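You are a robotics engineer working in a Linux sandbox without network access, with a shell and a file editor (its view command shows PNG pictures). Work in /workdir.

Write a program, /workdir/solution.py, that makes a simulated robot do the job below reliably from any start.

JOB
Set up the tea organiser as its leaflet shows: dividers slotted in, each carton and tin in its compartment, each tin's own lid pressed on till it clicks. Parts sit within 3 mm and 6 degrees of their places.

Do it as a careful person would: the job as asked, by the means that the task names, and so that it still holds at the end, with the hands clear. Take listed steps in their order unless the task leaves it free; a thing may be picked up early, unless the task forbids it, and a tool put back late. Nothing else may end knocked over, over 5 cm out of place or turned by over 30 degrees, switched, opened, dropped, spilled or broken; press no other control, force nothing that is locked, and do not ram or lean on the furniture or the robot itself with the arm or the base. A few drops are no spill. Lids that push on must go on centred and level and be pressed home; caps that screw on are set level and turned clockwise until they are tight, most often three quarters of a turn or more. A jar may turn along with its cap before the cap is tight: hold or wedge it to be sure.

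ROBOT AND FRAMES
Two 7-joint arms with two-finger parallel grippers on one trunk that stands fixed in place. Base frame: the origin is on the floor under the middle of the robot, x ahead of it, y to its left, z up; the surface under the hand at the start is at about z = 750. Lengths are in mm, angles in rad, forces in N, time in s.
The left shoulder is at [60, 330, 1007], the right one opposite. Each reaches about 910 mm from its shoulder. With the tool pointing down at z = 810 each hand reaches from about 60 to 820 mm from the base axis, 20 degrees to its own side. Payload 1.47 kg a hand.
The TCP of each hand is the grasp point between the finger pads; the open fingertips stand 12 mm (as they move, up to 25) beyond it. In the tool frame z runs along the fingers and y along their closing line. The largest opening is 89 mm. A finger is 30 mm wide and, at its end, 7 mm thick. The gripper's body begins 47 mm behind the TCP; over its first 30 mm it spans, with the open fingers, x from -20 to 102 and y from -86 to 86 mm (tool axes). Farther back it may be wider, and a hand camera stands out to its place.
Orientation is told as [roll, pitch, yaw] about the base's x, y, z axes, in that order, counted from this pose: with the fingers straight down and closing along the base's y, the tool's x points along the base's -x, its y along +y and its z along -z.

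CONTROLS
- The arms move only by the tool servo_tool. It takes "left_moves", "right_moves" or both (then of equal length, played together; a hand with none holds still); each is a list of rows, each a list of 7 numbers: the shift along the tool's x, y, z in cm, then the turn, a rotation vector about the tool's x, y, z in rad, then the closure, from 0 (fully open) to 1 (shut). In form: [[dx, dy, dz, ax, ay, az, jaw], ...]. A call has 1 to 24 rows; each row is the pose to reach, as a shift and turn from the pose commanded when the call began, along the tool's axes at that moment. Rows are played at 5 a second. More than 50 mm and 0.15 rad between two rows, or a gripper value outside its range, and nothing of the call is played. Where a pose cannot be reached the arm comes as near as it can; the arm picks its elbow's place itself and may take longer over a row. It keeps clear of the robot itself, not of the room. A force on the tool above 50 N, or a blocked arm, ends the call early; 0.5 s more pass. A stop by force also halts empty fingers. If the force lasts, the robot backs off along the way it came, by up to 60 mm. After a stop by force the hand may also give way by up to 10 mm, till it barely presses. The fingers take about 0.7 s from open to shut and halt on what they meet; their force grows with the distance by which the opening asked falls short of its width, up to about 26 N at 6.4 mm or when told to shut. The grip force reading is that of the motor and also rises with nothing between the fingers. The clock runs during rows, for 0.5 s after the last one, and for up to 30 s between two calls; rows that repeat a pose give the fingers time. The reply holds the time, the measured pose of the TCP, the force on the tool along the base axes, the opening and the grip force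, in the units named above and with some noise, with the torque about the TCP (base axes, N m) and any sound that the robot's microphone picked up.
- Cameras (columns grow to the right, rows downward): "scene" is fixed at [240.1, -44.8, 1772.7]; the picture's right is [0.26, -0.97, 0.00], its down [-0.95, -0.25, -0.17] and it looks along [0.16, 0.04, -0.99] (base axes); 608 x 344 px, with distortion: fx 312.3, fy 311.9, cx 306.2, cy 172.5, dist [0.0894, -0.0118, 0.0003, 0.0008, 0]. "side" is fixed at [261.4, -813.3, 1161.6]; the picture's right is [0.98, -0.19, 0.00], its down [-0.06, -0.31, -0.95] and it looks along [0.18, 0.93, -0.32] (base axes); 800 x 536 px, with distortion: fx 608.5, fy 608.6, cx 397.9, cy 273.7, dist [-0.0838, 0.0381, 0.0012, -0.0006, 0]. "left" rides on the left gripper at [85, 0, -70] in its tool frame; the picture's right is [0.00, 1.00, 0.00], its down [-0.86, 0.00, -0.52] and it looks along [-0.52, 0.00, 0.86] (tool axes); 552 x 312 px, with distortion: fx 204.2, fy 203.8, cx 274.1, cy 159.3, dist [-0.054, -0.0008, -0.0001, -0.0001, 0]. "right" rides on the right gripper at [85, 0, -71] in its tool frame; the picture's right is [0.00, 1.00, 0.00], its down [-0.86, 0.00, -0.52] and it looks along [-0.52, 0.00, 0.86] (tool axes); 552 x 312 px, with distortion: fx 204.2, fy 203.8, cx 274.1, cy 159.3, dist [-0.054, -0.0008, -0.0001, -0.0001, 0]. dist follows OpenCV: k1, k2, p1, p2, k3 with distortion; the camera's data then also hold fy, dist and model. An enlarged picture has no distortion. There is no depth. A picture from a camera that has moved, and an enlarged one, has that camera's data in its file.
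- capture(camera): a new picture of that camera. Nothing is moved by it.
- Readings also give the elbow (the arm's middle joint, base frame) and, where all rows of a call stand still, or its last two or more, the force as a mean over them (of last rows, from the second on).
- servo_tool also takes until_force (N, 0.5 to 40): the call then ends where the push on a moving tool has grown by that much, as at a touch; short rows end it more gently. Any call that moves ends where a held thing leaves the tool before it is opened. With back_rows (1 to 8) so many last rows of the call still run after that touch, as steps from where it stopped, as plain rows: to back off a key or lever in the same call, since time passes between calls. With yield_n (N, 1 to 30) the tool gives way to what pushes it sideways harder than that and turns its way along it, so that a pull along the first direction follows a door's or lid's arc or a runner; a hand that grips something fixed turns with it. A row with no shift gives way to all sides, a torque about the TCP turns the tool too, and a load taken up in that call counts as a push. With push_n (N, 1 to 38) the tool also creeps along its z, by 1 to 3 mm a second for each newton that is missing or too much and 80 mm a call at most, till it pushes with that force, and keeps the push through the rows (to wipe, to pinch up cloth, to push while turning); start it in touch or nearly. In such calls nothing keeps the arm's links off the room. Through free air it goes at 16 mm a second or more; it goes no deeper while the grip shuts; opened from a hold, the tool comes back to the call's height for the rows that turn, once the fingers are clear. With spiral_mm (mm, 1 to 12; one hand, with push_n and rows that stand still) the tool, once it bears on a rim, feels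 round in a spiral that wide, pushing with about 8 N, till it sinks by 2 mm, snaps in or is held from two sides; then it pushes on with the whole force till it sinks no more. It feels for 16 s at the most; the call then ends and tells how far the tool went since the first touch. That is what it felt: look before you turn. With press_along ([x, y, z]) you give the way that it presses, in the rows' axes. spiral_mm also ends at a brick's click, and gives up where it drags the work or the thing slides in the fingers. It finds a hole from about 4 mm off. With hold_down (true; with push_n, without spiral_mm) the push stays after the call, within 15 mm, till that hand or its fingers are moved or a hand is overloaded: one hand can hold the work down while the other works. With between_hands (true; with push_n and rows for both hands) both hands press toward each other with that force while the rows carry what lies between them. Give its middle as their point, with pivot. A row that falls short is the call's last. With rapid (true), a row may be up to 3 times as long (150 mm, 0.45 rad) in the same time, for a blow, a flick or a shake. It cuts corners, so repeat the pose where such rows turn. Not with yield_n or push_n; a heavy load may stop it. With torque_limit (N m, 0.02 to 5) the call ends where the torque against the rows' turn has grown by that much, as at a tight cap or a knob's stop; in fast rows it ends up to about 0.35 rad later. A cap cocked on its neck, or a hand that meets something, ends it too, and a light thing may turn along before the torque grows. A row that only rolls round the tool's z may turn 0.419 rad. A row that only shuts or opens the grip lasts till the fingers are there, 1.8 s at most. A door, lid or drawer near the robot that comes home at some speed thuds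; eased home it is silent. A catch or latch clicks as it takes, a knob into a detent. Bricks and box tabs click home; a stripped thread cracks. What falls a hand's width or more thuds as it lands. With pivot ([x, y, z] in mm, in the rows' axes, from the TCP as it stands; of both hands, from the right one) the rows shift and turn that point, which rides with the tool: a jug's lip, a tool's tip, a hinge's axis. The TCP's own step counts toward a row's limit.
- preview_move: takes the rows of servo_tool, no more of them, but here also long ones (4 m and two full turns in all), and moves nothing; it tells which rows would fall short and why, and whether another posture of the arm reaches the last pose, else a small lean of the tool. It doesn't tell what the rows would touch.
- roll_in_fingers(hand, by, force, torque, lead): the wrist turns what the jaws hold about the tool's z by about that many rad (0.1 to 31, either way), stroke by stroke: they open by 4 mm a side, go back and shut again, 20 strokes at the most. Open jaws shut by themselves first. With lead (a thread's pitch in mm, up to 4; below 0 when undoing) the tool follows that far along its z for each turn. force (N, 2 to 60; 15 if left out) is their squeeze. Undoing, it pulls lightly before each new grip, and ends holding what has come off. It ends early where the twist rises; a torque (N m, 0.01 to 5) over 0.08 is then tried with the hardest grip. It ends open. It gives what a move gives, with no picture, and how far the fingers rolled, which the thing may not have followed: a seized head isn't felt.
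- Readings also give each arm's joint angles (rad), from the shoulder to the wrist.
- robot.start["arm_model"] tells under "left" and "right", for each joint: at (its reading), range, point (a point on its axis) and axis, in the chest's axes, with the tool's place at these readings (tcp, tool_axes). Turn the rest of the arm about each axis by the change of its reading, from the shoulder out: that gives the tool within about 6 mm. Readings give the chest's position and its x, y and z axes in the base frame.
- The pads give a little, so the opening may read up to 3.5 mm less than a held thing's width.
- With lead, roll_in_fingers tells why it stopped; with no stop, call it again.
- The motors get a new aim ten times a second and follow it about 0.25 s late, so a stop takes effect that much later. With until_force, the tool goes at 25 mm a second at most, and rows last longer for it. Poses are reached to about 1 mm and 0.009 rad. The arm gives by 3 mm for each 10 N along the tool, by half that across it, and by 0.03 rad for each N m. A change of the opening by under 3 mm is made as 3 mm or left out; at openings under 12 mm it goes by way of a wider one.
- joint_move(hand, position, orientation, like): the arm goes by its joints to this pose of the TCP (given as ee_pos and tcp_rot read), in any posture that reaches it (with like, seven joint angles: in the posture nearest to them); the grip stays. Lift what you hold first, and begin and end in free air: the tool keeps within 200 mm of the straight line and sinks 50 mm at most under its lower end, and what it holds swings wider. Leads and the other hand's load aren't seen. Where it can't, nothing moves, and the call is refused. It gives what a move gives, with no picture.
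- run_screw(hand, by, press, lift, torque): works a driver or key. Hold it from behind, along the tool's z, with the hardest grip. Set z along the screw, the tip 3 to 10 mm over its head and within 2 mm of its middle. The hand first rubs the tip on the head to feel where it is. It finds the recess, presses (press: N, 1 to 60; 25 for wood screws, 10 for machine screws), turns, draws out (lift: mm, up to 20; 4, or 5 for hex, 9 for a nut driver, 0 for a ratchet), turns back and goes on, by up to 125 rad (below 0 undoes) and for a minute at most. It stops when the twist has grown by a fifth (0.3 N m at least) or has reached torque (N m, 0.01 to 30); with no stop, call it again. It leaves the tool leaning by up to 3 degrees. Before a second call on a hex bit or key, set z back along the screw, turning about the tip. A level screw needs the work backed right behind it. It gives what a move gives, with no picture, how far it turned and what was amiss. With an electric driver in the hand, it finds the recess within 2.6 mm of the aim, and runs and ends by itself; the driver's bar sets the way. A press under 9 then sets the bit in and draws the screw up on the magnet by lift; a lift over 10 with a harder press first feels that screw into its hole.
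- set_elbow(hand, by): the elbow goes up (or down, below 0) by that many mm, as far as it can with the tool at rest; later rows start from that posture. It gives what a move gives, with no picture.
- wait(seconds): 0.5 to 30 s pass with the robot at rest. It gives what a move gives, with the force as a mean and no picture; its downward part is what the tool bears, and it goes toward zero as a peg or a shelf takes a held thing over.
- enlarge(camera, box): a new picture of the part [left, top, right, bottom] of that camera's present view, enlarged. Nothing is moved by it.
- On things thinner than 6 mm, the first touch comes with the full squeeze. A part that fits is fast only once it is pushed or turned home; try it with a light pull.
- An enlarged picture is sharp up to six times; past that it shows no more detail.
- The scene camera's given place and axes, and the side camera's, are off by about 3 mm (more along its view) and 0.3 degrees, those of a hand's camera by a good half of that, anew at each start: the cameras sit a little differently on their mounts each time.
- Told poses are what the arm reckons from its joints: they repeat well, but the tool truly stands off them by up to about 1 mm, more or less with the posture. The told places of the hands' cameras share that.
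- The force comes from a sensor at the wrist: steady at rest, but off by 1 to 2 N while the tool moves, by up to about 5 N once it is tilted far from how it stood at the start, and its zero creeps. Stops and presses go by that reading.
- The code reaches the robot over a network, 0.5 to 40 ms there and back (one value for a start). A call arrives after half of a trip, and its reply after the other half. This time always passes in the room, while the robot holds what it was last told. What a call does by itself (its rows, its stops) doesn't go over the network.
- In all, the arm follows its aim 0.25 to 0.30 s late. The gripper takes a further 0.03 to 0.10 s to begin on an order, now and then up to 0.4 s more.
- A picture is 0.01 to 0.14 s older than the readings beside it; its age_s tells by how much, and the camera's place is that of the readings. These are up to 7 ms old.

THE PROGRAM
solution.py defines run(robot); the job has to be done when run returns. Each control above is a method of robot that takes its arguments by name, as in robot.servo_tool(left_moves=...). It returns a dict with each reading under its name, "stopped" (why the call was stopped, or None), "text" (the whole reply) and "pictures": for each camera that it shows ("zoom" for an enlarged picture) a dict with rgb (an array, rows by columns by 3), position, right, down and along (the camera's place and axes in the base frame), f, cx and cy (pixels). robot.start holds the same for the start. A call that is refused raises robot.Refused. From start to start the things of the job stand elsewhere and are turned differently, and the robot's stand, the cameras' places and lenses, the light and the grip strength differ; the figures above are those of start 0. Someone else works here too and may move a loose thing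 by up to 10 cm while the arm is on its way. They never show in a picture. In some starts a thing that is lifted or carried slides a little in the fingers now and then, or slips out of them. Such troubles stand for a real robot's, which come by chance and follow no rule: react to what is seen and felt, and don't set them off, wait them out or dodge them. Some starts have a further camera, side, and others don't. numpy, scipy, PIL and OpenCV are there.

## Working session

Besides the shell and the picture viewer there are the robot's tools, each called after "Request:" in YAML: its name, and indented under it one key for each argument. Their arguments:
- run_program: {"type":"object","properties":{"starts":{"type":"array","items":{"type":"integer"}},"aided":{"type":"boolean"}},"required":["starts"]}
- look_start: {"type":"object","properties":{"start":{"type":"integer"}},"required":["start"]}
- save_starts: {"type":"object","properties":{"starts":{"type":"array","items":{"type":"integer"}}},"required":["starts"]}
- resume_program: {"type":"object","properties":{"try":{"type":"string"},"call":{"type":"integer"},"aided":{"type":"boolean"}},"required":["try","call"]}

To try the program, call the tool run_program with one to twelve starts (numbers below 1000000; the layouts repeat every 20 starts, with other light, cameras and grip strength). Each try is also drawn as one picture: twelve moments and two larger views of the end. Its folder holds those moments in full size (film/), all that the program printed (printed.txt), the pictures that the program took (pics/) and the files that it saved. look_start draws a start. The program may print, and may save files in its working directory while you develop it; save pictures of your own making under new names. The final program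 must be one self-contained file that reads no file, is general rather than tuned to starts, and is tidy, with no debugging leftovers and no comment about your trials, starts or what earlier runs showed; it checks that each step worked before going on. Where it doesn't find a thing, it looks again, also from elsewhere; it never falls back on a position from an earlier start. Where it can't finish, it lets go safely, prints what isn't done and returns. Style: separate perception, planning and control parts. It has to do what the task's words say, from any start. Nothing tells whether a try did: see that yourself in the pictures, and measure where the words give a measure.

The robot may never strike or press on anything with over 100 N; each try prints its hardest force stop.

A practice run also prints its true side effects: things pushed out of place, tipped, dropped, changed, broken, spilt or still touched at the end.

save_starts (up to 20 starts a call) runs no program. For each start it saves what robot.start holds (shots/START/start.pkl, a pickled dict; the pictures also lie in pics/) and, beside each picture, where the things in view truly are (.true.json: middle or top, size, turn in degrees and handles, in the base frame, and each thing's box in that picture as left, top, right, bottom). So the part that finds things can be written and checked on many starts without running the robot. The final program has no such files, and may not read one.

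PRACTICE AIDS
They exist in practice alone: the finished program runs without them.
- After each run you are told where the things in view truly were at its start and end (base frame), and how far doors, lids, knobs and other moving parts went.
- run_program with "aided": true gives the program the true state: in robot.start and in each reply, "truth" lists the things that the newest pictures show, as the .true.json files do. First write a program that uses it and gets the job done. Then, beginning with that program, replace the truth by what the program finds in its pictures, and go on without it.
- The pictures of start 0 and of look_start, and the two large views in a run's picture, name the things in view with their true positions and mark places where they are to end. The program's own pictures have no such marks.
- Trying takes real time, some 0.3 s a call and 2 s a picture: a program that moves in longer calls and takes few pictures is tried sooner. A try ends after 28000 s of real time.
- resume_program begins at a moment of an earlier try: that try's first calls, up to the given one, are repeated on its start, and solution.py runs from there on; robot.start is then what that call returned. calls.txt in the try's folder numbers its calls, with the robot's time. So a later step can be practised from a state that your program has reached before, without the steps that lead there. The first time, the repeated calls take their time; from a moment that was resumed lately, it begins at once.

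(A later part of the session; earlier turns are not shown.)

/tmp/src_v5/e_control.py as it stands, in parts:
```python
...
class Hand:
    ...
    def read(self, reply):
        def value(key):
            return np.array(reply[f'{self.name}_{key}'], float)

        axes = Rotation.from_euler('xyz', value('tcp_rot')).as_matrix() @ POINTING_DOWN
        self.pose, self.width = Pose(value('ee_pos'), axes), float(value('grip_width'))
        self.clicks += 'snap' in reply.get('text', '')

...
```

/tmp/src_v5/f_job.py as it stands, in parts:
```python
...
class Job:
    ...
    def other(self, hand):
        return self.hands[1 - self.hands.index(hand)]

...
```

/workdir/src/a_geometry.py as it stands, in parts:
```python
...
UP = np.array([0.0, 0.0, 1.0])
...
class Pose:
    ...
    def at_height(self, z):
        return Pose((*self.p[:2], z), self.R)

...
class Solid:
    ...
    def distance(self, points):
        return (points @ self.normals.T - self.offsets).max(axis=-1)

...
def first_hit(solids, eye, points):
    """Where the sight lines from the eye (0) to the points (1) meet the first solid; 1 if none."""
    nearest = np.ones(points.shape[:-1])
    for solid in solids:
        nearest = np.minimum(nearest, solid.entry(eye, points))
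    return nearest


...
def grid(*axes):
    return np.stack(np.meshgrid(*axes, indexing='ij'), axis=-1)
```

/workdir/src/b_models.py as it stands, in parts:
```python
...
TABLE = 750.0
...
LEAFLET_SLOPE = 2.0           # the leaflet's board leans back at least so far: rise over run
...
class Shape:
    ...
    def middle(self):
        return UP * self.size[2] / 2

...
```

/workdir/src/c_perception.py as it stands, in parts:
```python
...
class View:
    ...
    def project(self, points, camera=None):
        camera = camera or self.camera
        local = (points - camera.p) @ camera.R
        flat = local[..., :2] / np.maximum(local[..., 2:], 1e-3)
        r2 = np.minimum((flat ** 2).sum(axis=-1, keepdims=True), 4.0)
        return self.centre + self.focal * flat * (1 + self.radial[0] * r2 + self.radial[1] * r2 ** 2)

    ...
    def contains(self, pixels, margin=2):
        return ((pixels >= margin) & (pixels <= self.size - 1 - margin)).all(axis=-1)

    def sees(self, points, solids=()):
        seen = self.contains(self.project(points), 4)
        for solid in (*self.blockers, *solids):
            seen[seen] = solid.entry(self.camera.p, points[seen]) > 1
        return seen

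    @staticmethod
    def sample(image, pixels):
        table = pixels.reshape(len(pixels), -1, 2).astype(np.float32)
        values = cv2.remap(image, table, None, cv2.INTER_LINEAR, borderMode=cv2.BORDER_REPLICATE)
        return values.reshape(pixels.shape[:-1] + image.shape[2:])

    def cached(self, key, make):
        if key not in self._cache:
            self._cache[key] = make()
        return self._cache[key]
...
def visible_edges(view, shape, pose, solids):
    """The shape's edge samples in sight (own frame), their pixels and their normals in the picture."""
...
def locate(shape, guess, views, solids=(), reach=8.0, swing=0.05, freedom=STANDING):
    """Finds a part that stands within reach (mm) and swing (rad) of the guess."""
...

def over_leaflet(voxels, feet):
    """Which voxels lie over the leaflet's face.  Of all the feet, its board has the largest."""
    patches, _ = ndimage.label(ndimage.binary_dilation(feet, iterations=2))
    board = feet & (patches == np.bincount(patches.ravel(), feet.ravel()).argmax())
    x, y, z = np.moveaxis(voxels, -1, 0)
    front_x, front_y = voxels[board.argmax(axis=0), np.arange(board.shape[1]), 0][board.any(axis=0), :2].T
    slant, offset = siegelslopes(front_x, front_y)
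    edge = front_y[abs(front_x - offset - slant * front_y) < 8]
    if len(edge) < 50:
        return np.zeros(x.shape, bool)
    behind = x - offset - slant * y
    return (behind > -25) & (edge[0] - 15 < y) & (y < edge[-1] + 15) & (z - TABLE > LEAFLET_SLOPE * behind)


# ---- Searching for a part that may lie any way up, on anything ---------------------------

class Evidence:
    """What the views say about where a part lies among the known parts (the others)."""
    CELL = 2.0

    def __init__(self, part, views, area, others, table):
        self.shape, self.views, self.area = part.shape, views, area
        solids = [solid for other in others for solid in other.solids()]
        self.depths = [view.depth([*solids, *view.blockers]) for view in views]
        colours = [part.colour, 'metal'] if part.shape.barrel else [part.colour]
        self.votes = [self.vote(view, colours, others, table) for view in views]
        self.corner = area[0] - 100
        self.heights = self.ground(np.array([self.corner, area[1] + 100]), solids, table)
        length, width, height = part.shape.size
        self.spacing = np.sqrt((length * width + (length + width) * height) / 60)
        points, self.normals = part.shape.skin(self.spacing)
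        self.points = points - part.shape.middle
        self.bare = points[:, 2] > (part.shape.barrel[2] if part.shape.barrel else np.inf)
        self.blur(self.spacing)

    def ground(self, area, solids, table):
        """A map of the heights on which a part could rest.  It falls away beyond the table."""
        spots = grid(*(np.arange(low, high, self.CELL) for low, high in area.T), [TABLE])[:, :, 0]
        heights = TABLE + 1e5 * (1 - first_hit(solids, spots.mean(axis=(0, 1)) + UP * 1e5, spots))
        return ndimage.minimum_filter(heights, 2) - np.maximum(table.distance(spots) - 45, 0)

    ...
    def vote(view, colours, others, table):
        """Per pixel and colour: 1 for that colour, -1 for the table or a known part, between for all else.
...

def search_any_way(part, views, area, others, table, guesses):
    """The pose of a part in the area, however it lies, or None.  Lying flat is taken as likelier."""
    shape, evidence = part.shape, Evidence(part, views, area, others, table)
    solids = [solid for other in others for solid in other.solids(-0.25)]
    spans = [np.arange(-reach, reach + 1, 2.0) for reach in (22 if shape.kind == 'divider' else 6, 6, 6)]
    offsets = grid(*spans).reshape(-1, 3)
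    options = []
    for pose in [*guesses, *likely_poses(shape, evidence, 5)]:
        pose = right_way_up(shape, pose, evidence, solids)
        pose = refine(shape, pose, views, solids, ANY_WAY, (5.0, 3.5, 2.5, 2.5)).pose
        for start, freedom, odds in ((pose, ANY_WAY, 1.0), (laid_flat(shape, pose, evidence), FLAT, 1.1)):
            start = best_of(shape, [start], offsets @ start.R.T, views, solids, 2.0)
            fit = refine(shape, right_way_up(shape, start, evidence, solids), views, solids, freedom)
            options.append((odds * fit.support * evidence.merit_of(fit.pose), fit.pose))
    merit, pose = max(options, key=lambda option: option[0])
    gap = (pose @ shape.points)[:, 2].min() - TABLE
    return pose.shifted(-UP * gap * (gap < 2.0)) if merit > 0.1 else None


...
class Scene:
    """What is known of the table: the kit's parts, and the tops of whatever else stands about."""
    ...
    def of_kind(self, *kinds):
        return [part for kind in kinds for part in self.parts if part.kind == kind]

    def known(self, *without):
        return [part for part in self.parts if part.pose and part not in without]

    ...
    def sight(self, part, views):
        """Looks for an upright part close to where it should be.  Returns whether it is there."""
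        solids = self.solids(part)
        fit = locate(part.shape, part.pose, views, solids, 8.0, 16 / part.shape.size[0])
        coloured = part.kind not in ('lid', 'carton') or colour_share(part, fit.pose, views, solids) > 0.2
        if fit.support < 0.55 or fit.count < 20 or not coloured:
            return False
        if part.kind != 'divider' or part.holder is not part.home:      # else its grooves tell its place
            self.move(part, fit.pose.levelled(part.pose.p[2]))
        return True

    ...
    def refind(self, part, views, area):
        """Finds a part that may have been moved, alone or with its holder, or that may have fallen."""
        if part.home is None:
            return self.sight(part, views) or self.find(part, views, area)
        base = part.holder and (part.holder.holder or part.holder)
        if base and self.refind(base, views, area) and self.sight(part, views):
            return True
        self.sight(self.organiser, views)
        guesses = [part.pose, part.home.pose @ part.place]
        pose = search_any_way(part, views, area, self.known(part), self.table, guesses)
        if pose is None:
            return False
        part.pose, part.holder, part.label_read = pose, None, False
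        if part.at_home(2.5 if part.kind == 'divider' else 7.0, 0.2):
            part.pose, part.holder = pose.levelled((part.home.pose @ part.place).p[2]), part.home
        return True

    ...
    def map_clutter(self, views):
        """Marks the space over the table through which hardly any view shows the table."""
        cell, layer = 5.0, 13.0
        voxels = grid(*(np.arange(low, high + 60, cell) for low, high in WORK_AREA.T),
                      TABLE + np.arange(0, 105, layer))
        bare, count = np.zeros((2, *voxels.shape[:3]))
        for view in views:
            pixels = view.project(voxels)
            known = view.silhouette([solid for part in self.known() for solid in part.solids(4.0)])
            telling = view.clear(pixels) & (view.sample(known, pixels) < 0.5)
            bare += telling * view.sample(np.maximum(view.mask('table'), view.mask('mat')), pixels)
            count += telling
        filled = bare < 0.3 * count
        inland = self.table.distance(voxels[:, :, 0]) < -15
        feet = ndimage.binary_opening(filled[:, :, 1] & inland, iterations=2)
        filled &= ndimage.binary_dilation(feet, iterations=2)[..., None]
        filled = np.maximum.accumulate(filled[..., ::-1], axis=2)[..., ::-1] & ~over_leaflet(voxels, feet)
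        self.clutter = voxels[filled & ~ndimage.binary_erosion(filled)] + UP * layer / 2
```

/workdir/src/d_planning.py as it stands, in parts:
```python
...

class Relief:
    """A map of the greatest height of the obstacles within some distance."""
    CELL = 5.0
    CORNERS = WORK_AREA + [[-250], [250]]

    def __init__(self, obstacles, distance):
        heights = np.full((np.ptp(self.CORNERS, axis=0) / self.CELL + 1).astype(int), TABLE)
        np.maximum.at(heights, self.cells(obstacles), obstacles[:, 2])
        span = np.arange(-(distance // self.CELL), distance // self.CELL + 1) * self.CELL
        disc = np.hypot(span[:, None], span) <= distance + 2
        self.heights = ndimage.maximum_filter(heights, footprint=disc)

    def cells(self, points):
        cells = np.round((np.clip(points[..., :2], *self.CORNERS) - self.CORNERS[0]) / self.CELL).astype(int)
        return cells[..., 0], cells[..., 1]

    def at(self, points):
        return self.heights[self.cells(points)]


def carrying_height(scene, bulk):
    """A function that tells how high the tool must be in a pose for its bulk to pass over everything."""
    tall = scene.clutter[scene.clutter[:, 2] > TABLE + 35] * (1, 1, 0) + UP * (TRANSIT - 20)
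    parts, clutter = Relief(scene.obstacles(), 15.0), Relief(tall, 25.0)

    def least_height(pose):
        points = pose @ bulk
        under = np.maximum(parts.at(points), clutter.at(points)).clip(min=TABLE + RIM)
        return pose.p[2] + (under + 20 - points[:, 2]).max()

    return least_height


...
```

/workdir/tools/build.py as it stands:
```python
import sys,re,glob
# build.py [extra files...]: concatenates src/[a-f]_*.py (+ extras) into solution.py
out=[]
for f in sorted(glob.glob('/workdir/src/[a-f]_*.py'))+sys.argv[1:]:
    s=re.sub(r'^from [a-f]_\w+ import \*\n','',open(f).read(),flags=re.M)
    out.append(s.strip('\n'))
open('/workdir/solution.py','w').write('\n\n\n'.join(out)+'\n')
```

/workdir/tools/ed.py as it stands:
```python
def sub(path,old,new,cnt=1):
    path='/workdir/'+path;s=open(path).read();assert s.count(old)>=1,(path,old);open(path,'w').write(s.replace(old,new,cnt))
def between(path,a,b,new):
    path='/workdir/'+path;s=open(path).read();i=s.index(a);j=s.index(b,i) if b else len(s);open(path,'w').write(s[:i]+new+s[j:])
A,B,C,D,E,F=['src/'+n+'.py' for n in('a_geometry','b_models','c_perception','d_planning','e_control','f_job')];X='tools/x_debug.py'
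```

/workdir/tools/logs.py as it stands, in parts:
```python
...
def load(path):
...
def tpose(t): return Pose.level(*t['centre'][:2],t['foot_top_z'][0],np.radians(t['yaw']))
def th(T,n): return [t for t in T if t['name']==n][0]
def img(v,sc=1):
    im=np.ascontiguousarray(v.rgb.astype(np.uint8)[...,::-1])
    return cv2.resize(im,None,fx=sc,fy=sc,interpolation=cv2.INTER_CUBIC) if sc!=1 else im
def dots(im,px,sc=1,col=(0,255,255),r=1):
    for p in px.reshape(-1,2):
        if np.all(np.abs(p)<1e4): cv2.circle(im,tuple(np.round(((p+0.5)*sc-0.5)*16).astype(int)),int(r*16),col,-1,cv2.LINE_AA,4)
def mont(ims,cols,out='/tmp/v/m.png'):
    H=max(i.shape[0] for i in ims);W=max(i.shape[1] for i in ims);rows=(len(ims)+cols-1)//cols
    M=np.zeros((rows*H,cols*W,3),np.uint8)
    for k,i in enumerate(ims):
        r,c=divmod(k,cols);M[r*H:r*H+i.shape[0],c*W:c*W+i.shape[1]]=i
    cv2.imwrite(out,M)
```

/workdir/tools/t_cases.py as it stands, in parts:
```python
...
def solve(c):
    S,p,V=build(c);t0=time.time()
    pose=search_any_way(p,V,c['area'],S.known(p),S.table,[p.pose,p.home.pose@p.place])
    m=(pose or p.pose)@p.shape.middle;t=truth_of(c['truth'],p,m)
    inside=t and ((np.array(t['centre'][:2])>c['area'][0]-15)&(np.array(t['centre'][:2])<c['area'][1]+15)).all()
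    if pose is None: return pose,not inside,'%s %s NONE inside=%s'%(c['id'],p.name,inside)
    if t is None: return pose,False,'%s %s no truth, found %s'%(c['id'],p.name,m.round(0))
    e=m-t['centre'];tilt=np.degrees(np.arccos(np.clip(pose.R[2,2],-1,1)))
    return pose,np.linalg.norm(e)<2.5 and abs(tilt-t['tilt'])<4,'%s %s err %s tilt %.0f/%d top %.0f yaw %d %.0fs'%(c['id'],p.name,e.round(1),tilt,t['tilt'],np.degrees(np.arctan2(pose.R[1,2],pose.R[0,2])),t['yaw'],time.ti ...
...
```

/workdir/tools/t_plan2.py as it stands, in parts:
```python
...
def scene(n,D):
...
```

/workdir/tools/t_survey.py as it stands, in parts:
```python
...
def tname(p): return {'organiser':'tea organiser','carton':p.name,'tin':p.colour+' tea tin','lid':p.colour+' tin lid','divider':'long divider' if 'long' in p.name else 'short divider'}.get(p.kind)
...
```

View /tmp/v/m.png

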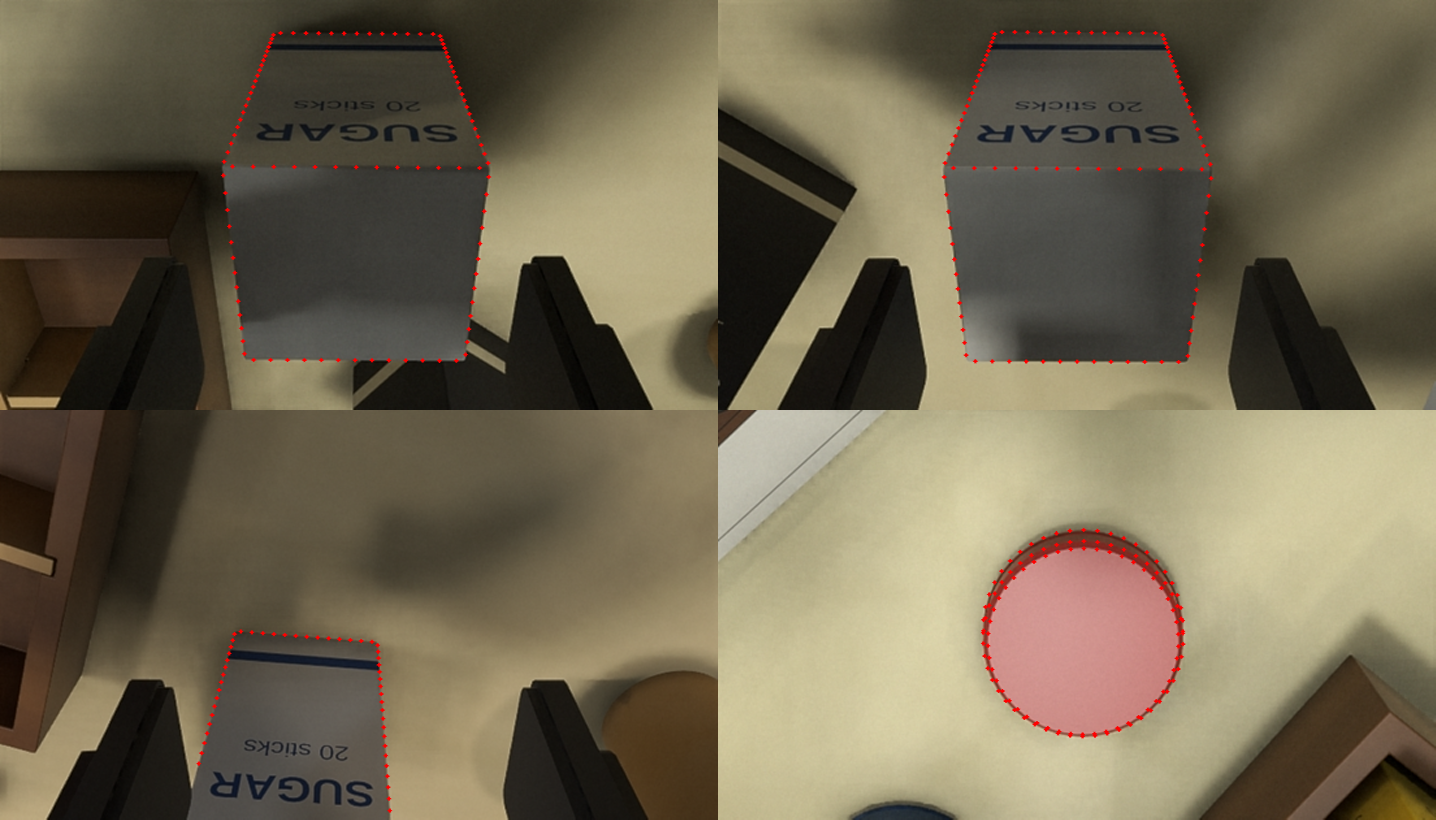

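```bash
cd /workdir && cat > /tmp/t8.py <<'E'
import sys,glob;sys.path.insert(0,'/workdir/tools')
from logs import *
from t_survey import tname
def one(f):
    V,T=load(f);out=[];S=Scene()
    for v in V:
        if v.tag not in('bring_home','look_around') or not getattr(v,'truth',None): continue
        try: O=tpose(th(v.truth,'tea organiser'))
        except IndexError: continue
        O=O.at_height(750)
        for p in S.of_kind('lid','carton'):
            ts=[t for t in v.truth if t['name']==tname(p)]
            if p.kind=='lid':
                tt=[t for t in v.truth if t['name']==tname(p.home)]
                if not tt or abs(tt[0]['centre'][2]-789)>1: continue
                g=tpose(tt[0])@p.place
            else: g=O@p.place
            there=bool(ts) and np.linalg.norm(ts[0]['centre']-g@p.shape.middle)<5
            if not v.contains(v.project(g@p.shape.middle[None]),10)[0]: continue
            f_=locate(p.shape,g,[v],(),8.0,16/p.shape.size[0])
            if f_.count>=20: out.append((p.kind,there,v.tag,f_.support,f_.count))
        v._cache={}
    return out
from multiprocessing import Pool
R=sum(Pool(2).map(one,glob.glob('/workdir/runs/029*/log.pkl')[:6],1),[])
for k in('lid','carton'):
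    for th_ in(True,False):
        for tag in('bring_home','look_around'):
            s=np.array([r[3] for r in R if r[:3]==(k,th_,tag)])
            if len(s): print(k,th_,tag,len(s),np.percentile(s,[0,10,50,90,100]).round(2))
E
time python3 /tmp/t8.py
```

```text
lid True bring_home 23 [0.83 0.86 0.93 0.97 0.99]
lid True look_around 50 [0.37 0.68 0.81 0.91 0.93]
lid False bring_home 41 [0.5  0.54 0.69 0.78 0.85]
lid False look_around 68 [0.42 0.5  0.6  0.66 0.68]
carton True bring_home 44 [0.23 0.46 0.78 0.97 1.  ]
carton True look_around 187 [0.27 0.55 0.76 0.87 1.  ]
carton False bring_home 58 [0.25 0.38 0.66 0.9  1.  ]
carton False look_around 153 [0.25 0.32 0.45 0.66 0.93]
real	0m27.448s
user	0m50.404s
sys	0m0.968s
```

```bash
cd /workdir && sed -i 's/^for k in(.lid.,.carton.):/print(sorted([(r[4],round(r[3],2),r[0]) for r in R if not r[1] and r[3]>0.84]))\n&/' /tmp/t8.py && python3 /tmp/t8.py | head -1; cat > /tmp/e.py <<'E'
import sys;sys.path.insert(0,'/workdir/tools')
from ed import *
s=open('/workdir/'+D).read();i=s.index('class Relief');j=s.index('def carrying_height');relief=s[i:j]
sub(D,relief,'')
sub(C,'class Evidence:',relief+'class Evidence:')
sub(C,'''    """What the views say about where a part lies among the known parts (the others)."""
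    CELL = 2.0

    def __init__(self, part, views, area, others, table):
        self.shape, self.views, self.area = part.shape, views, area
''','''    """What the views say about where a part lies among the rest of the scene."""
    CELL = 2.0

    def __init__(self, part, views, area, scene):
        self.shape, self.views, self.area = part.shape, views, area
        others = scene.known(part)
''')
sub(C,"self.vote(view, colours, others, table) for","self.vote(view, colours, others, scene.table) for")
sub(C,"area[1] + 100]), solids, table)","area[1] + 100]), solids, scene)")
between(C,"    def ground(self","    @staticmethod\n    def vote",'''    def ground(self, area, solids, scene):
        """A map of the heights on which a part could rest.  It falls away beyond the table,
        and leaves no room where other things stand."""
        spots = grid(*(np.arange(low, high, self.CELL) for low, high in area.T), [TABLE])[:, :, 0]
        heights = TABLE + 1e5 * (1 - first_hit(solids, spots.mean(axis=(0, 1)) + UP * 1e5, spots))
        taken = ndimage.minimum_filter(Relief(scene.clutter, 10.0).at(spots), 21) > TABLE + 35
        return ndimage.minimum_filter(heights, 2) - np.maximum(scene.table.distance(spots) - 45, 0) + 300 * taken

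''')
sub(C,"def search_any_way(part, views, area, others, table, guesses):","def search_any_way(part, views, area, scene, guesses):")
sub(C,'''    shape, evidence = part.shape, Evidence(part, views, area, others, table)
    solids = [solid for other in others for solid in other.solids(-0.25)]
''','''    shape, evidence, solids = part.shape, Evidence(part, views, area, scene), scene.solids(part)
''')
sub(C,"search_any_way(part, views, area, self.known(part), self.table, guesses)","search_any_way(part, views, area, self, guesses)")
sub(C,'''        """Looks for an upright part close to where it should be.  Returns whether it is there."""
''','''        """Looks for an upright part close to where it should be.  Returns whether it is there.
        Shade and glare may hide a colour, so an outline that is borne out all round will do."""
''')
sub(C,"        if fit.support < 0.55 or fit.count < 20 or not coloured:\n","        least_support, least_count = (0.55, 20) if coloured else (0.9, 70)\n        if fit.support < least_support or fit.count < least_count:\n")
sub('tools/t_cases.py',"c['area'],S.known(p),S.table,","c['area'],S,")
E
python3 /tmp/e.py; grep -n "Evidence(\|search_any_way(" tools/*.py | cut -c1-120; cp /tmp/cases.pkl /tmp/cases_old.pkl; python3 tools/t_cases.py collect; python3 tools/t_cases.py 029_ -a
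```

```text
[(41, np.float64(0.93), 'carton'), (41, np.float64(0.93), 'carton'), (42, np.float64(0.93), 'carton'), (76, np.float64(0.96), 'carton'), (82, np.float64(0.85), 'lid'), (84, np.float64(1.0), 'carton'), (91, np.float64(0.96), 'carton'), (108, np.float64(0.93), 'carton'), (109, np.float64(1.0), 'carton'), (109, np.float64(1.0), 'carton'), (110, np.float64(0.88), 'carton'), (111, np.float64(0.86), 'carton'), (111, np.float64(0.88), 'carton')]
tools/t_any.py:38:            fit=search_any_way(part,vs,c+[[-130],[130]],S.known(),S.table)
tools/t_cases.py:27:    pose=search_any_way(p,V,c['area'],S,[p.pose,p.home.pose@p.place])
203
   029_start21:169 sugar carton err [ 0.2 -0.1  0. ] tilt 0/0 top 178 yaw 106 10s
   029_start30:169 sugar carton err [-1.7  0.4  0. ] tilt 0/0 top 130 yaw 105 11s
   029_start30:176 sugar carton err [-0.1 -0.5  0. ] tilt 0/0 top -130 yaw 105 11s
XX 029_start30:183 sugar carton err [ 14.4   0.7 -11.7] tilt 95/0 top 3 yaw 105 12s
XX 029_start30:190 sugar carton err [ 82.5 -29.3  23.7] tilt 25/0 top 1 yaw 105 10s
XX 029_start30:197 sugar carton err [13.1  0.6  4. ] tilt 52/0 top -175 yaw 105 12s
XX 029_start30:204 sugar carton err [ 94.7 -27.5   6.5] tilt 17/0 top -4 yaw 105 10s
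   029_start30:211 sugar carton err [-0.  -0.5  0. ] tilt 0/0 top -173 yaw 105 9s
XX 029_start30:218 sugar carton err [15.5  0.5  3.2] tilt 71/0 top 3 yaw 105 9s
XX 029_start30:225 sugar carton err [ 14.3   4.1 -12.8] tilt 93/0 top 1 yaw 105 10s
XX 029_start30:232 sugar carton err [ 13.    1.6 -10.2] tilt 90/0 top 1 yaw 105 9s
XX 029_start30:239 sugar carton err [15.9 -1.1 -0.8] tilt 86/0 top -1 yaw 105 8s
   029_start37:186 sugar carton err [-0.2 -0.2  0. ] tilt 0/0 top -102 yaw -180 7s
   029_start37:199 sugar carton err [-0.3  0.   0. ] tilt 0/0 top -119 yaw -180 6s
   029_start37:212 sugar carton err [-0.2 -0.1  0. ] tilt 0/0 top -79 yaw -180 6s
   029_start37:378 red lid err [-0.4 -0.4  0.5] tilt 0/0 top 30 yaw -135 7s
   029_start37:387 red lid err [-0.  -0.2  0.5] tilt 0/0 top 17 yaw -135 6s
9 of 17
```

```bash
cd /workdir && cat > /tmp/e.py <<'E'
import sys;sys.path.insert(0,'/workdir/tools')
from ed import *
between(C,"def over_leaflet","# ---- Searching for a part that may lie any way up",'''def with_leaflet(filled, voxels, feet):
    """The filled voxels, with a wedge in place of the leaflet's board.  It has the largest of the feet."""
    patches, _ = ndimage.label(ndimage.binary_dilation(feet, iterations=2))
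    board = feet & (patches == np.bincount(patches.ravel(), feet.ravel()).argmax())
    front_x, front_y = voxels[board.argmax(axis=0), np.arange(board.shape[1]), 0][board.any(axis=0), :2].T
    if len(front_y) < 50:
        return filled
    slant, offset = siegelslopes(front_x, front_y)
    edge = front_y[abs(front_x - offset - slant * front_y) < 8]
    if len(edge) < 50:
        return filled
    x, y, z = np.moveaxis(voxels, -1, 0)
    behind = x - offset - slant * y
    zone = (behind > -25) & (edge[0] - 15 < y) & (y < edge[-1] + 15)
    return np.where(zone, z - TABLE < LEAFLET_SLOPE * behind, filled)


''')
sub(C,"        filled = np.maximum.accumulate(filled[..., ::-1], axis=2)[..., ::-1] & ~over_leaflet(voxels, feet)\n","        filled = with_leaflet(np.maximum.accumulate(filled[..., ::-1], axis=2)[..., ::-1], voxels, feet)\n")
E
python3 /tmp/e.py
python3 - <<'E'
s=open('/tmp/t8.py').read()
s=s.replace("            if f_.count>=20:","            if not there and f_.support>0.9 and f_.count>70:\n                im=img(v);dots(im,visible_edges(v,p.shape,f_.pose,())[1],1,(0,0,255),1.5);cv2.putText(im,p.name+str(v.call),(5,20),0,0.7,(0,0,255),2);cv2.imwrite('/tmp/v/abs_%s_%d.png'%(f[-10:-8],v.call),im)\n            if f_.count>=20:")
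open('/tmp/t8.py','w').write(s)
E
rm -f /tmp/v/abs*; python3 /tmp/t8.py >/dev/null; python3 - <<'E'
import sys,glob;sys.path.insert(0,'/workdir/tools')
from logs import *
mont([cv2.imread(f) for f in sorted(glob.glob('/tmp/v/abs*'))],3)
E
```

```text
(no output)
```

View /tmp/v/m.png

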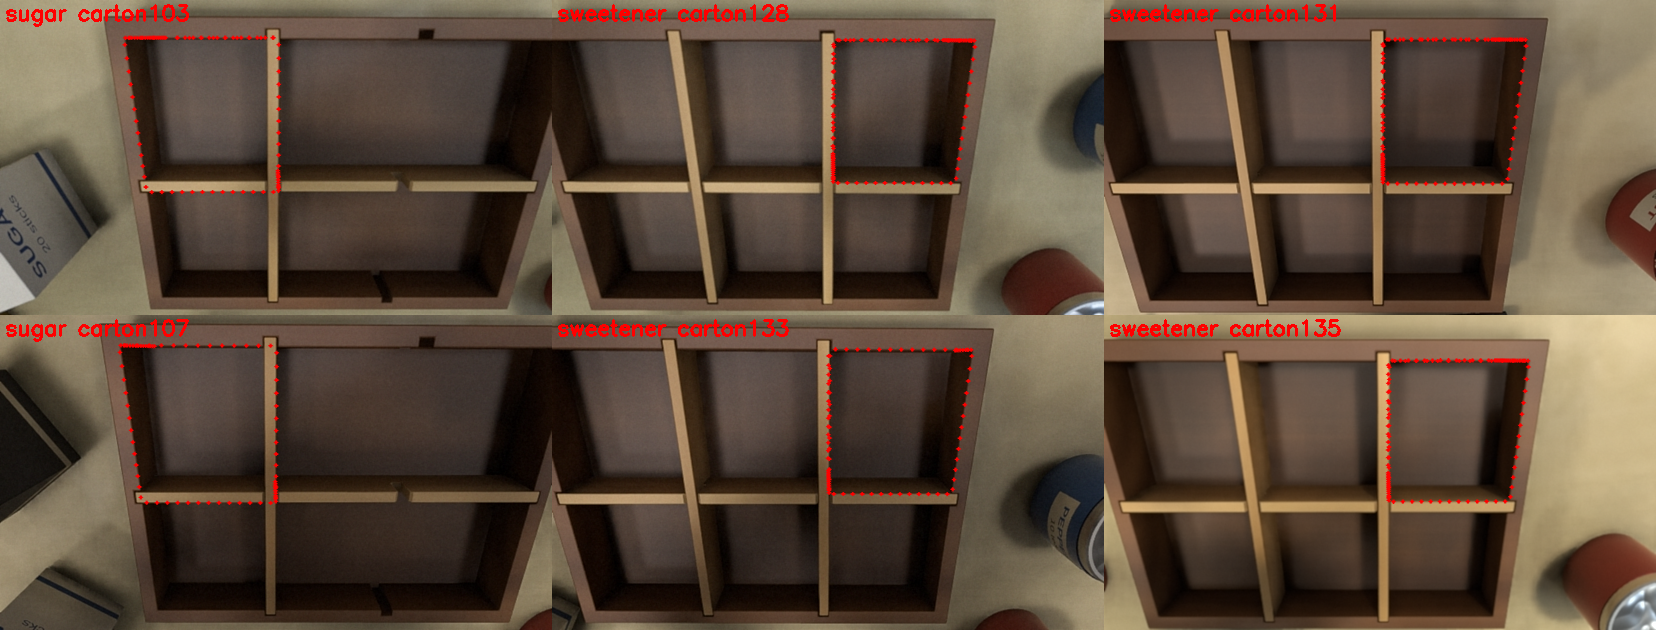

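```bash
cd /workdir && cat > /tmp/e.py <<'E'
import sys;sys.path.insert(0,'/workdir/tools')
from ed import *
sub(C,"Shade and glare may hide a colour, so an outline that is borne out all round will do.","Shade and glare may hide a colour; on the bare table a whole outline is proof enough.")
sub(C,"        least_support, least_count = (0.55, 20) if coloured else (0.9, 70)\n        if fit.support < least_support or fit.count < least_count:\n","        outlined = part.holder is None and fit.support > 0.9\n        if fit.support < 0.55 or fit.count < 20 or not (coloured or outlined):\n")
E
python3 /tmp/e.py; python3 tools/t_plan2.py | grep -c NONE; python3 tools/build.py tools/x_debug.py; awk 'length>110' solution.py | head -3 | cut -c1-130
```

```text
0
        return ndimage.minimum_filter(heights, 2) - np.maximum(scene.table.distance(spots) - 45, 0) + 300 * taken
def ps(p): return None if p is None else '(%.1f %.1f %.1f|%.1f t%.1f)'%(*p.p,np.degrees(p.yaw),np.degrees(np.arccos(np.clip(p.R[2,
    if isinstance(x,Plan): return 'plan %s w%.0f gap %.1f grip%s dir%s'%('RL'[x.arm.side>0],x.width,x.gap,ps(x.grip),x.grip.R[:,2]
```

Request:
run_program:
  starts: [30,24,25,28,29,32]
  aided: true

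```text
start 30: the program ran to its end; ended at 719 s after 440 calls; force stops 0; side effects: none; picture: runs/030_start30/film.png
truly, at the start (base frame, mm): tea organiser middle [503.0, 50.0, 771.0], turned -90.0 degrees; long divider middle [381.0, 78.0, 772.0], turned -99.0 degrees; short divider middle [312.0, 89.0, 772.0], turned -99.0 degrees; short divider middle [347.0, 83.0, 772.0], turned -99.0 degrees; red tea tin middle [406.0, -118.0, 783.0], turned 38.0 degrees; green tea tin middle [541.0, -114.0, 783.0], turned -104.0 degrees; blue tea tin middle [531.0, -202.0, 783.0], turned 140.0 degrees; sugar carton middle [645.0, 257.0, 794.0], turned 103.0 degrees; stirrer carton middle [545.0, 235.0, 806.0], turned -66.0 degrees; sweetener carton middle [329.0, 227.0, 784.0], turned -179.0 degrees; red tin lid middle [637.0, 140.0, 755.0], turned -92.0 degrees; green tin lid middle [668.0, -169.0, 755.0], turned -110.0 degrees; blue tin lid middle [630.0, 58.0, 755.0], turned 71.0 degrees; large paper cup middle [343.0, 390.0, 796.0], turned -43.0 degrees; divider stand middle [347.0, 83.0, 757.0], turned -99.0 degrees; medium paper cup middle [503.0, 365.0, 789.0], turned -70.0 degrees
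truly, at the end (base frame, mm): tea organiser middle [503.0, 50.0, 771.0], turned -90.0 degrees; long divider middle [503.0, 50.0, 774.0], turned -90.0 degrees; short divider middle [503.0, 18.0, 774.0], turned -180.0 degrees; short divider middle [504.0, 82.0, 774.0], turned 0.0 degrees; red tea tin middle [472.0, 115.0, 789.0], turned -88.0 degrees; green tea tin middle [471.0, 49.0, 789.0], turned -90.0 degrees; blue tea tin middle [470.0, -16.0, 789.0], turned -90.0 degrees; sugar carton middle [536.0, 114.0, 800.0], turned 90.0 degrees; stirrer carton middle [536.0, 49.0, 812.0], turned -90.0 degrees; sweetener carton middle [536.0, -15.0, 790.0], turned 180.0 degrees; red tin lid middle [472.0, 115.0, 819.0], turned -85.0 degrees; green tin lid middle [471.0, 49.0, 819.0], turned -80.0 degrees; blue tin lid middle [470.0, -16.0, 819.0], turned 116.0 degrees; large paper cup middle [343.0, 390.0, 796.0], turned -43.0 degrees; small paper cup middle [338.0, 510.0, 780.0], turned -43.0 degrees; medium paper cup middle [463.0, 460.0, 789.0], turned -43.0 degrees
truly, parts that move: pizza box right front ear turns from 90 (shut) to 0 (open) degrees: -0 at the start, -0 to -0 on the way, -0 at the end
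GRADE n 12 worst 1.5 mm 2 deg
147 t224 right short divider it does not go in
calls 439 setbacks 1 real 454

start 24: the program ran to its end; ended at 692 s after 424 calls; force stops 0; side effects: none; picture: runs/030_start24/film.png
truly, at the start (base frame, mm): tea organiser middle [503.0, -50.0, 771.0], turned -90.0 degrees; long divider middle [367.0, -78.0, 772.0], turned -97.0 degrees; short divider middle [298.0, -69.0, 772.0], turned -97.0 degrees; short divider middle [332.0, -74.0, 772.0], turned -97.0 degrees; red tea tin middle [443.0, -235.0, 783.0], turned -85.0 degrees; green tea tin middle [367.0, -257.0, 783.0], turned 167.0 degrees; blue tea tin middle [558.0, -206.0, 783.0], turned -10.0 degrees; sugar carton middle [334.0, 86.0, 794.0], turned -142.0 degrees; stirrer carton middle [529.0, 141.0, 806.0], turned 87.0 degrees; sweetener carton middle [325.0, 179.0, 784.0], turned -127.0 degrees; red tin lid middle [609.0, 122.0, 755.0], turned 167.0 degrees; green tin lid middle [597.0, -296.0, 755.0], turned -38.0 degrees; blue tin lid middle [431.0, 149.0, 755.0], turned -167.0 degrees; large paper cup middle [343.0, 290.0, 796.0], turned -43.0 degrees; medium paper cup middle [503.0, 265.0, 789.0], turned -70.0 degrees; medium paper cup middle [463.0, 360.0, 789.0], turned -43.0 degrees
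truly, at the end (base frame, mm): tea organiser middle [504.0, -49.0, 771.0], turned -90.0 degrees; long divider middle [504.0, -49.0, 774.0], turned -90.0 degrees; short divider middle [504.0, -82.0, 774.0], turned 180.0 degrees; short divider middle [504.0, -17.0, 774.0], turned 180.0 degrees; red tea tin middle [471.0, 17.0, 789.0], turned -91.0 degrees; green tea tin middle [472.0, -50.0, 789.0], turned -90.0 degrees; blue tea tin middle [471.0, -114.0, 789.0], turned -90.0 degrees; sugar carton middle [536.0, 15.0, 800.0], turned -90.0 degrees; stirrer carton middle [536.0, -50.0, 812.0], turned 90.0 degrees; sweetener carton middle [536.0, -115.0, 790.0], turned -180.0 degrees; red tin lid middle [471.0, 17.0, 819.0], turned 153.0 degrees; green tin lid middle [472.0, -50.0, 819.0], turned -9.0 degrees; blue tin lid middle [471.0, -114.0, 819.0], turned 171.0 degrees; small paper cup middle [338.0, 410.0, 780.0], turned -43.0 degrees; large paper cup middle [343.0, 545.0, 783.0], turned 47.0 degrees; large paper cup middle [343.0, 290.0, 796.0], turned -43.0 degrees
GRADE n 12 worst 1.1 mm 1 deg
271 t0 blue tin it is not where it was seen
calls 423 setbacks 1 real 423

start 25: the program ran to its end; ended at 570 s after 358 calls; force stops 5, the hardest at 62 N; side effects: tea tin green is still touched; picture: runs/030_start25/film.png
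truly, at the start (base frame, mm): tea organiser middle [438.0, 8.0, 771.0], turned -83.0 degrees; long divider middle [320.0, -71.0, 772.0], turned -90.0 degrees; short divider middle [250.0, -72.0, 772.0], turned -90.0 degrees; short divider middle [285.0, -71.0, 772.0], turned -90.0 degrees; red tea tin middle [393.0, -162.0, 783.0], turned -34.0 degrees; green tea tin middle [261.0, -205.0, 783.0], turned -130.0 degrees; blue tea tin middle [494.0, -213.0, 783.0], turned -25.0 degrees; sugar carton middle [512.0, 201.0, 794.0], turned -80.0 degrees; stirrer carton middle [588.0, 105.0, 806.0], turned 39.0 degrees; sweetener carton middle [329.0, 211.0, 784.0], turned 38.0 degrees; red tin lid middle [611.0, -88.0, 755.0], turned -65.0 degrees; green tin lid middle [604.0, -210.0, 755.0], turned -14.0 degrees; blue tin lid middle [587.0, 6.0, 755.0], turned 2.0 degrees; medium paper cup middle [453.0, 315.0, 789.0], turned -70.0 degrees; small paper cup middle [560.0, 290.0, 780.0], turned 98.0 degrees; large paper cup middle [293.0, 340.0, 796.0], turned -43.0 degrees
truly, at the end (base frame, mm): tea organiser middle [438.0, 9.0, 771.0], turned -83.0 degrees; long divider middle [438.0, 9.0, 774.0], turned -84.0 degrees; short divider middle [441.0, -22.0, 774.0], turned -173.0 degrees; short divider middle [434.0, 42.0, 774.0], turned -173.0 degrees; red tea tin middle [393.0, -162.0, 783.0], turned -34.0 degrees; green tea tin middle [144.0, -257.0, 766.0], turned -162.0 degrees; blue tea tin middle [494.0, -213.0, 783.0], turned -25.0 degrees; sugar carton middle [463.0, 78.0, 800.0], turned -83.0 degrees; stirrer carton middle [471.0, 13.0, 812.0], turned 7.0 degrees; sweetener carton middle [478.0, -52.0, 790.0], turned 7.0 degrees; red tin lid middle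 [611.0, -88.0, 755.0], turned -65.0 degrees; green tin lid middle [604.0, -210.0, 755.0], turned -14.0 degrees; blue tin lid middle [587.0, 6.0, 755.0], turned 2.0 degrees; medium paper cup middle [413.0, 410.0, 789.0], turned -43.0 degrees; small paper cup middle [288.0, 460.0, 780.0], turned -43.0 degrees; large paper cup middle [293.0, 340.0, 796.0], turned -43.0 degrees
Stopped (green tin: the right arm met something). Not done: green tin, red tin, blue tin, green lid, red lid, blue lid.
OFF red tea tin [229.2 -33.   -6. ] 49.0
OFF green tea tin [ 228.2 -291.7  -23. ] 90
OFF blue tea tin [162.2  61.   -6. ] 58.0
OFF red tin lid [182.4 192.4 -64. ] 4.47844636300833e-16
OFF green tin lid [237.6 170.6 -64. ] 1.860001660578968e-15
OFF blue tin lid [-43.9 180.  -64. ] 2.5840318713647877e-15
GRADE n 12 worst 371.1 mm 90 deg
214 t339 green tin it slipped out of the fingers
236 t371 green tin the right hand does not come to its aim
251 t398 green tin the fingers did not close on it
265 t430 green tin it slipped out of the fingers
287 t465 green tin the right hand does not come to its aim
calls 352 setbacks 13 real 363

start 28: the program ran to its end; ended at 734 s after 455 calls; force stops 0; side effects: none; picture: runs/030_start28/film.png
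truly, at the start (base frame, mm): tea organiser middle [448.0, 51.0, 771.0], turned -89.0 degrees; long divider middle [329.0, 63.0, 772.0], turned -87.0 degrees; short divider middle [259.0, 60.0, 772.0], turned -87.0 degrees; short divider middle [294.0, 61.0, 772.0], turned -87.0 degrees; red tea tin middle [666.0, -169.0, 783.0], turned -76.0 degrees; green tea tin middle [325.0, -89.0, 783.0], turned -174.0 degrees; blue tea tin middle [455.0, -115.0, 783.0], turned -17.0 degrees; sugar carton middle [439.0, 215.0, 794.0], turned -91.0 degrees; stirrer carton middle [330.0, 232.0, 806.0], turned -144.0 degrees; sweetener carton middle [241.0, 268.0, 784.0], turned -3.0 degrees; red tin lid middle [576.0, 214.0, 755.0], turned -13.0 degrees; green tin lid middle [573.0, -123.0, 755.0], turned 61.0 degrees; blue tin lid middle [594.0, 10.0, 755.0], turned 171.0 degrees; medium paper cup middle [453.0, 365.0, 789.0], turned -70.0 degrees; small paper cup middle [560.0, 340.0, 780.0], turned 98.0 degrees; large paper cup middle [533.0, 440.0, 796.0], turned 98.0 degrees
truly, at the end (base frame, mm): tea organiser middle [449.0, 51.0, 771.0], turned -89.0 degrees; long divider middle [449.0, 51.0, 774.0], turned -89.0 degrees; short divider middle [449.0, 19.0, 774.0], turned 1.0 degrees; short divider middle [448.0, 84.0, 774.0], turned 1.0 degrees; red tea tin middle [415.0, 116.0, 789.0], turned -88.0 degrees; green tea tin middle [416.0, 52.0, 789.0], turned -88.0 degrees; blue tea tin middle [418.0, -14.0, 789.0], turned -89.0 degrees; sugar carton middle [481.0, 117.0, 800.0], turned -88.0 degrees; stirrer carton middle [482.0, 50.0, 812.0], turned -179.0 degrees; sweetener carton middle [483.0, -13.0, 790.0], turned 1.0 degrees; red tin lid middle [415.0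, 116.0, 821.0], turned -34.0 degrees; green tin lid middle [416.0, 52.0, 819.0], turned 92.0 degrees; blue tin lid middle [418.0, -14.0, 819.0], turned 156.0 degrees; large paper cup middle [293.0, 390.0, 796.0], turned -43.0 degrees; medium paper cup middle [413.0, 460.0, 789.0], turned -43.0 degrees; small paper cup middle [288.0, 510.0, 780.0], turned -43.0 degrees
truly, parts that move: pizza box right front ear turns from 90 (shut) to 0 (open) degrees: -0 at the start, -0 to -0 on the way, -0 at the end
GRADE n 12 worst 2.1 mm 1 deg
171 t254 sweetener carton the fingers did not close on it
337 t0 green lid it is not where it was seen
calls 454 setbacks 2 real 465

start 29: the program ran to its end; ended at 638 s after 380 calls; force stops 0; side effects: none; picture: runs/030_start29/film.png
truly, at the start (base frame, mm): tea organiser middle [453.0, -50.0, 771.0], turned -90.0 degrees; long divider middle [326.0, -33.0, 772.0], turned -81.0 degrees; short divider middle [257.0, -44.0, 772.0], turned -81.0 degrees; short divider middle [292.0, -39.0, 772.0], turned -81.0 degrees; red tea tin middle [374.0, -227.0, 783.0], turned -176.0 degrees; green tea tin middle [283.0, -243.0, 783.0], turned 164.0 degrees; blue tea tin middle [466.0, -216.0, 783.0], turned -145.0 degrees; sugar carton middle [464.0, 158.0, 794.0], turned 28.0 degrees; stirrer carton middle [305.0, 120.0, 806.0], turned -156.0 degrees; sweetener carton middle [613.0, 136.0, 784.0], turned 135.0 degrees; red tin lid middle [580.0, -86.0, 755.0], turned -60.0 degrees; green tin lid middle [573.0, -302.0, 755.0], turned -84.0 degrees; blue tin lid middle [599.0, -186.0, 755.0], turned 16.0 degrees; medium paper cup middle [453.0, 265.0, 789.0], turned -70.0 degrees; small paper cup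 middle [560.0, 240.0, 780.0], turned 98.0 degrees; large paper cup middle [293.0, 290.0, 796.0], turned -43.0 degrees
truly, at the end (base frame, mm): tea organiser middle [454.0, -50.0, 771.0], turned -91.0 degrees; long divider middle [454.0, -50.0, 774.0], turned -91.0 degrees; short divider middle [453.0, -83.0, 774.0], turned 179.0 degrees; short divider middle [454.0, -18.0, 774.0], turned 179.0 degrees; red tea tin middle [423.0, 15.0, 789.0], turned -89.0 degrees; green tea tin middle [421.0, -50.0, 789.0], turned -91.0 degrees; blue tea tin middle [420.0, -115.0, 789.0], turned -89.0 degrees; sugar carton middle [488.0, 14.0, 800.0], turned -1.0 degrees; stirrer carton middle [486.0, -52.0, 812.0], turned 179.0 degrees; sweetener carton middle [485.0, -116.0, 790.0], turned 89.0 degrees; red tin lid middle [423.0, 15.0, 819.0], turned -84.0 degrees; green tin lid middle [421.0, -50.0, 819.0], turned -48.0 degrees; blue tin lid middle [420.0, -115.0, 819.0], turned 30.0 degrees; small paper cup middle [288.0, 410.0, 780.0], turned -43.0 degrees; medium paper cup middle [413.0, 360.0, 789.0], turned -43.0 degrees; large paper cup middle [293.0, 545.0, 783.0], turned 47.0 degrees
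GRADE n 12 worst 1.5 mm 2 deg

calls 379 setbacks 0 real 407

start 32: the program ran to its end; ended at 648 s after 402 calls; force stops 0; side effects: none; picture: runs/030_start32/film.png
truly, at the start (base frame, mm): tea organiser middle [439.0, -66.0, 771.0], turned 91.0 degrees; long divider middle [317.0, -30.0, 772.0], turned -97.0 degrees; short divider middle [247.0, -22.0, 772.0], turned -97.0 degrees; short divider middle [282.0, -26.0, 772.0], turned -97.0 degrees; red tea tin middle [317.0, -297.0, 783.0], turned 66.0 degrees; green tea tin middle [314.0, -187.0, 783.0], turned -52.0 degrees; blue tea tin middle [430.0, -251.0, 783.0], turned -102.0 degrees; sugar carton middle [584.0, 101.0, 794.0], turned -119.0 degrees; stirrer carton middle [497.0, 141.0, 806.0], turned -74.0 degrees; sweetener carton middle [373.0, 151.0, 784.0], turned -135.0 degrees; red tin lid middle [585.0, -131.0, 755.0], turned -95.0 degrees; green tin lid middle [558.0, -223.0, 755.0], turned 63.0 degrees; blue tin lid middle [600.0, 15.0, 755.0], turned -11.0 degrees; medium paper cup middle [453.0, 265.0, 789.0], turned -70.0 degrees; small paper cup middle [560.0, 240.0, 780.0], turned 98.0 degrees; large paper cup middle [293.0, 290.0, 796.0], turned -43.0 degrees
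truly, at the end (base frame, mm): tea organiser middle [440.0, -65.0, 771.0], turned 91.0 degrees; long divider middle [440.0, -65.0, 774.0], turned -89.0 degrees; short divider middle [440.0, -32.0, 774.0], turned -179.0 degrees; short divider middle [441.0, -97.0, 774.0], turned -179.0 degrees; red tea tin middle [473.0, -128.0, 789.0], turned 92.0 degrees; green tea tin middle [474.0, -65.0, 789.0], turned 89.0 degrees; blue tea tin middle [472.0, 0.0, 789.0], turned 92.0 degrees; sugar carton middle [409.0, -130.0, 800.0], turned 180.0 degrees; stirrer carton middle [408.0, -67.0, 812.0], turned -89.0 degrees; sweetener carton middle [406.0, 0.0, 790.0], turned -180.0 degrees; red tin lid middle [473.0, -128.0, 819.0], turned -87.0 degrees; green tin lid middle [474.0, -65.0, 819.0], turned 85.0 degrees; blue tin lid middle [472.0, 0.0, 819.0], turned -17.0 degrees; small paper cup middle [288.0, 410.0, 780.0], turned -43.0 degrees; medium paper cup middle [413.0, 360.0, 789.0], turned -43.0 degrees; large paper cup middle [293.0, 545.0, 783.0], turned 47.0 degrees
GRADE n 12 worst 1.6 mm 2 deg
169 t0 sugar carton it is not where it was seen
calls 400 setbacks 1 real 405
```

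```bash
cd /workdir && grep -nE "press|heard|Heard" runs/030_start28/trace.txt | sed -e 's/np\.[a-z0-9]*//g; s/  */ /g; s/ q \[[^]]*\]//' | cut -c1-260; grep -E "plan_move (red|blue|green) lid" runs/030_start28/trace.txt | cut -c1-150
```

```text
569:371 t594 s r 14 {'until_force': 26} [415.9, 50.8, 848.5] [-0.005, 0.007, 2.501] w 0.0 F [0.0, -0.4, 2.6] [-0.02, 0.1, 0.02] stopped in row 9 (right hand): the force on the tool changed by as much as was asked; the commanded pose now l heard: snap
570:371 t594 press right green lid(416.8 51.5 815.0|135.1 t0.0) -> None
610:399 t638 s l 11 {'until_force': 3.0} [415.3, 116.4, 849.9] [0.004, 0.002, 2.368] w 0.0 F [-0.2, -1.2, 0.6] [0.17, 0.02, -0.01] stopped in row 9 (left hand): the force on the tool changed by as much as was asked; the commanded pose now li heard: snap
612:400 t640 press left red lid(415.9 116.3 815.0|-22.5 t0.0) -> None
676:444 t717 s l 14 {'until_force': 26} [418.1, -13.3, 848.8] [0.012, -0.003, -2.351] w 0.0 F [-0.4, -0.8, 2.3] [0.21, 0.0, -0.02] stopped in row 10 (left hand): the force on the tool changed by as much as was asked; the commanded pose now l heard: snap
677:444 t717 press left blue lid(417.7 -13.6 815.0|-15.1 t0.0) -> None
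332 t0 plan_move green lid(574.2 -121.9 750.0|-0.0 t0.0) -> plan R w55 gap 5.0 grip(0.0 0.0 24.7|120.0 t180.0) dir[ 0.  0. -1.]
345 t0 plan_move green lid(544.6 -165.2 750.0|105.7 t0.0) -> plan R w55 gap 5.0 grip(0.0 0.0 24.7|7.5 t180.0) dir[ 0.  0. -1.]
373 t0 plan_move red lid(575.8 215.2 750.0|0.1 t0.0) -> plan L w55 gap 5.0 grip(0.0 0.0 24.7|157.5 t180.0) dir[ 0.  0. -1.]
402 t0 plan_move red lid(418.1 116.9 815.0|-22.7 t0.0) -> plan R w55 gap 2.3 grip(-5.3 0.7 26.4|-7.5 t173.1) dir[-0.12  0.02 -0.99]
421 t0 plan_move blue lid(593.7 10.7 750.0|0.0 t0.0) -> plan L w55 gap 5.0 grip(0.0 0.0 24.7|-120.0 t180.0) dir[ 0.  0. -1.]
```

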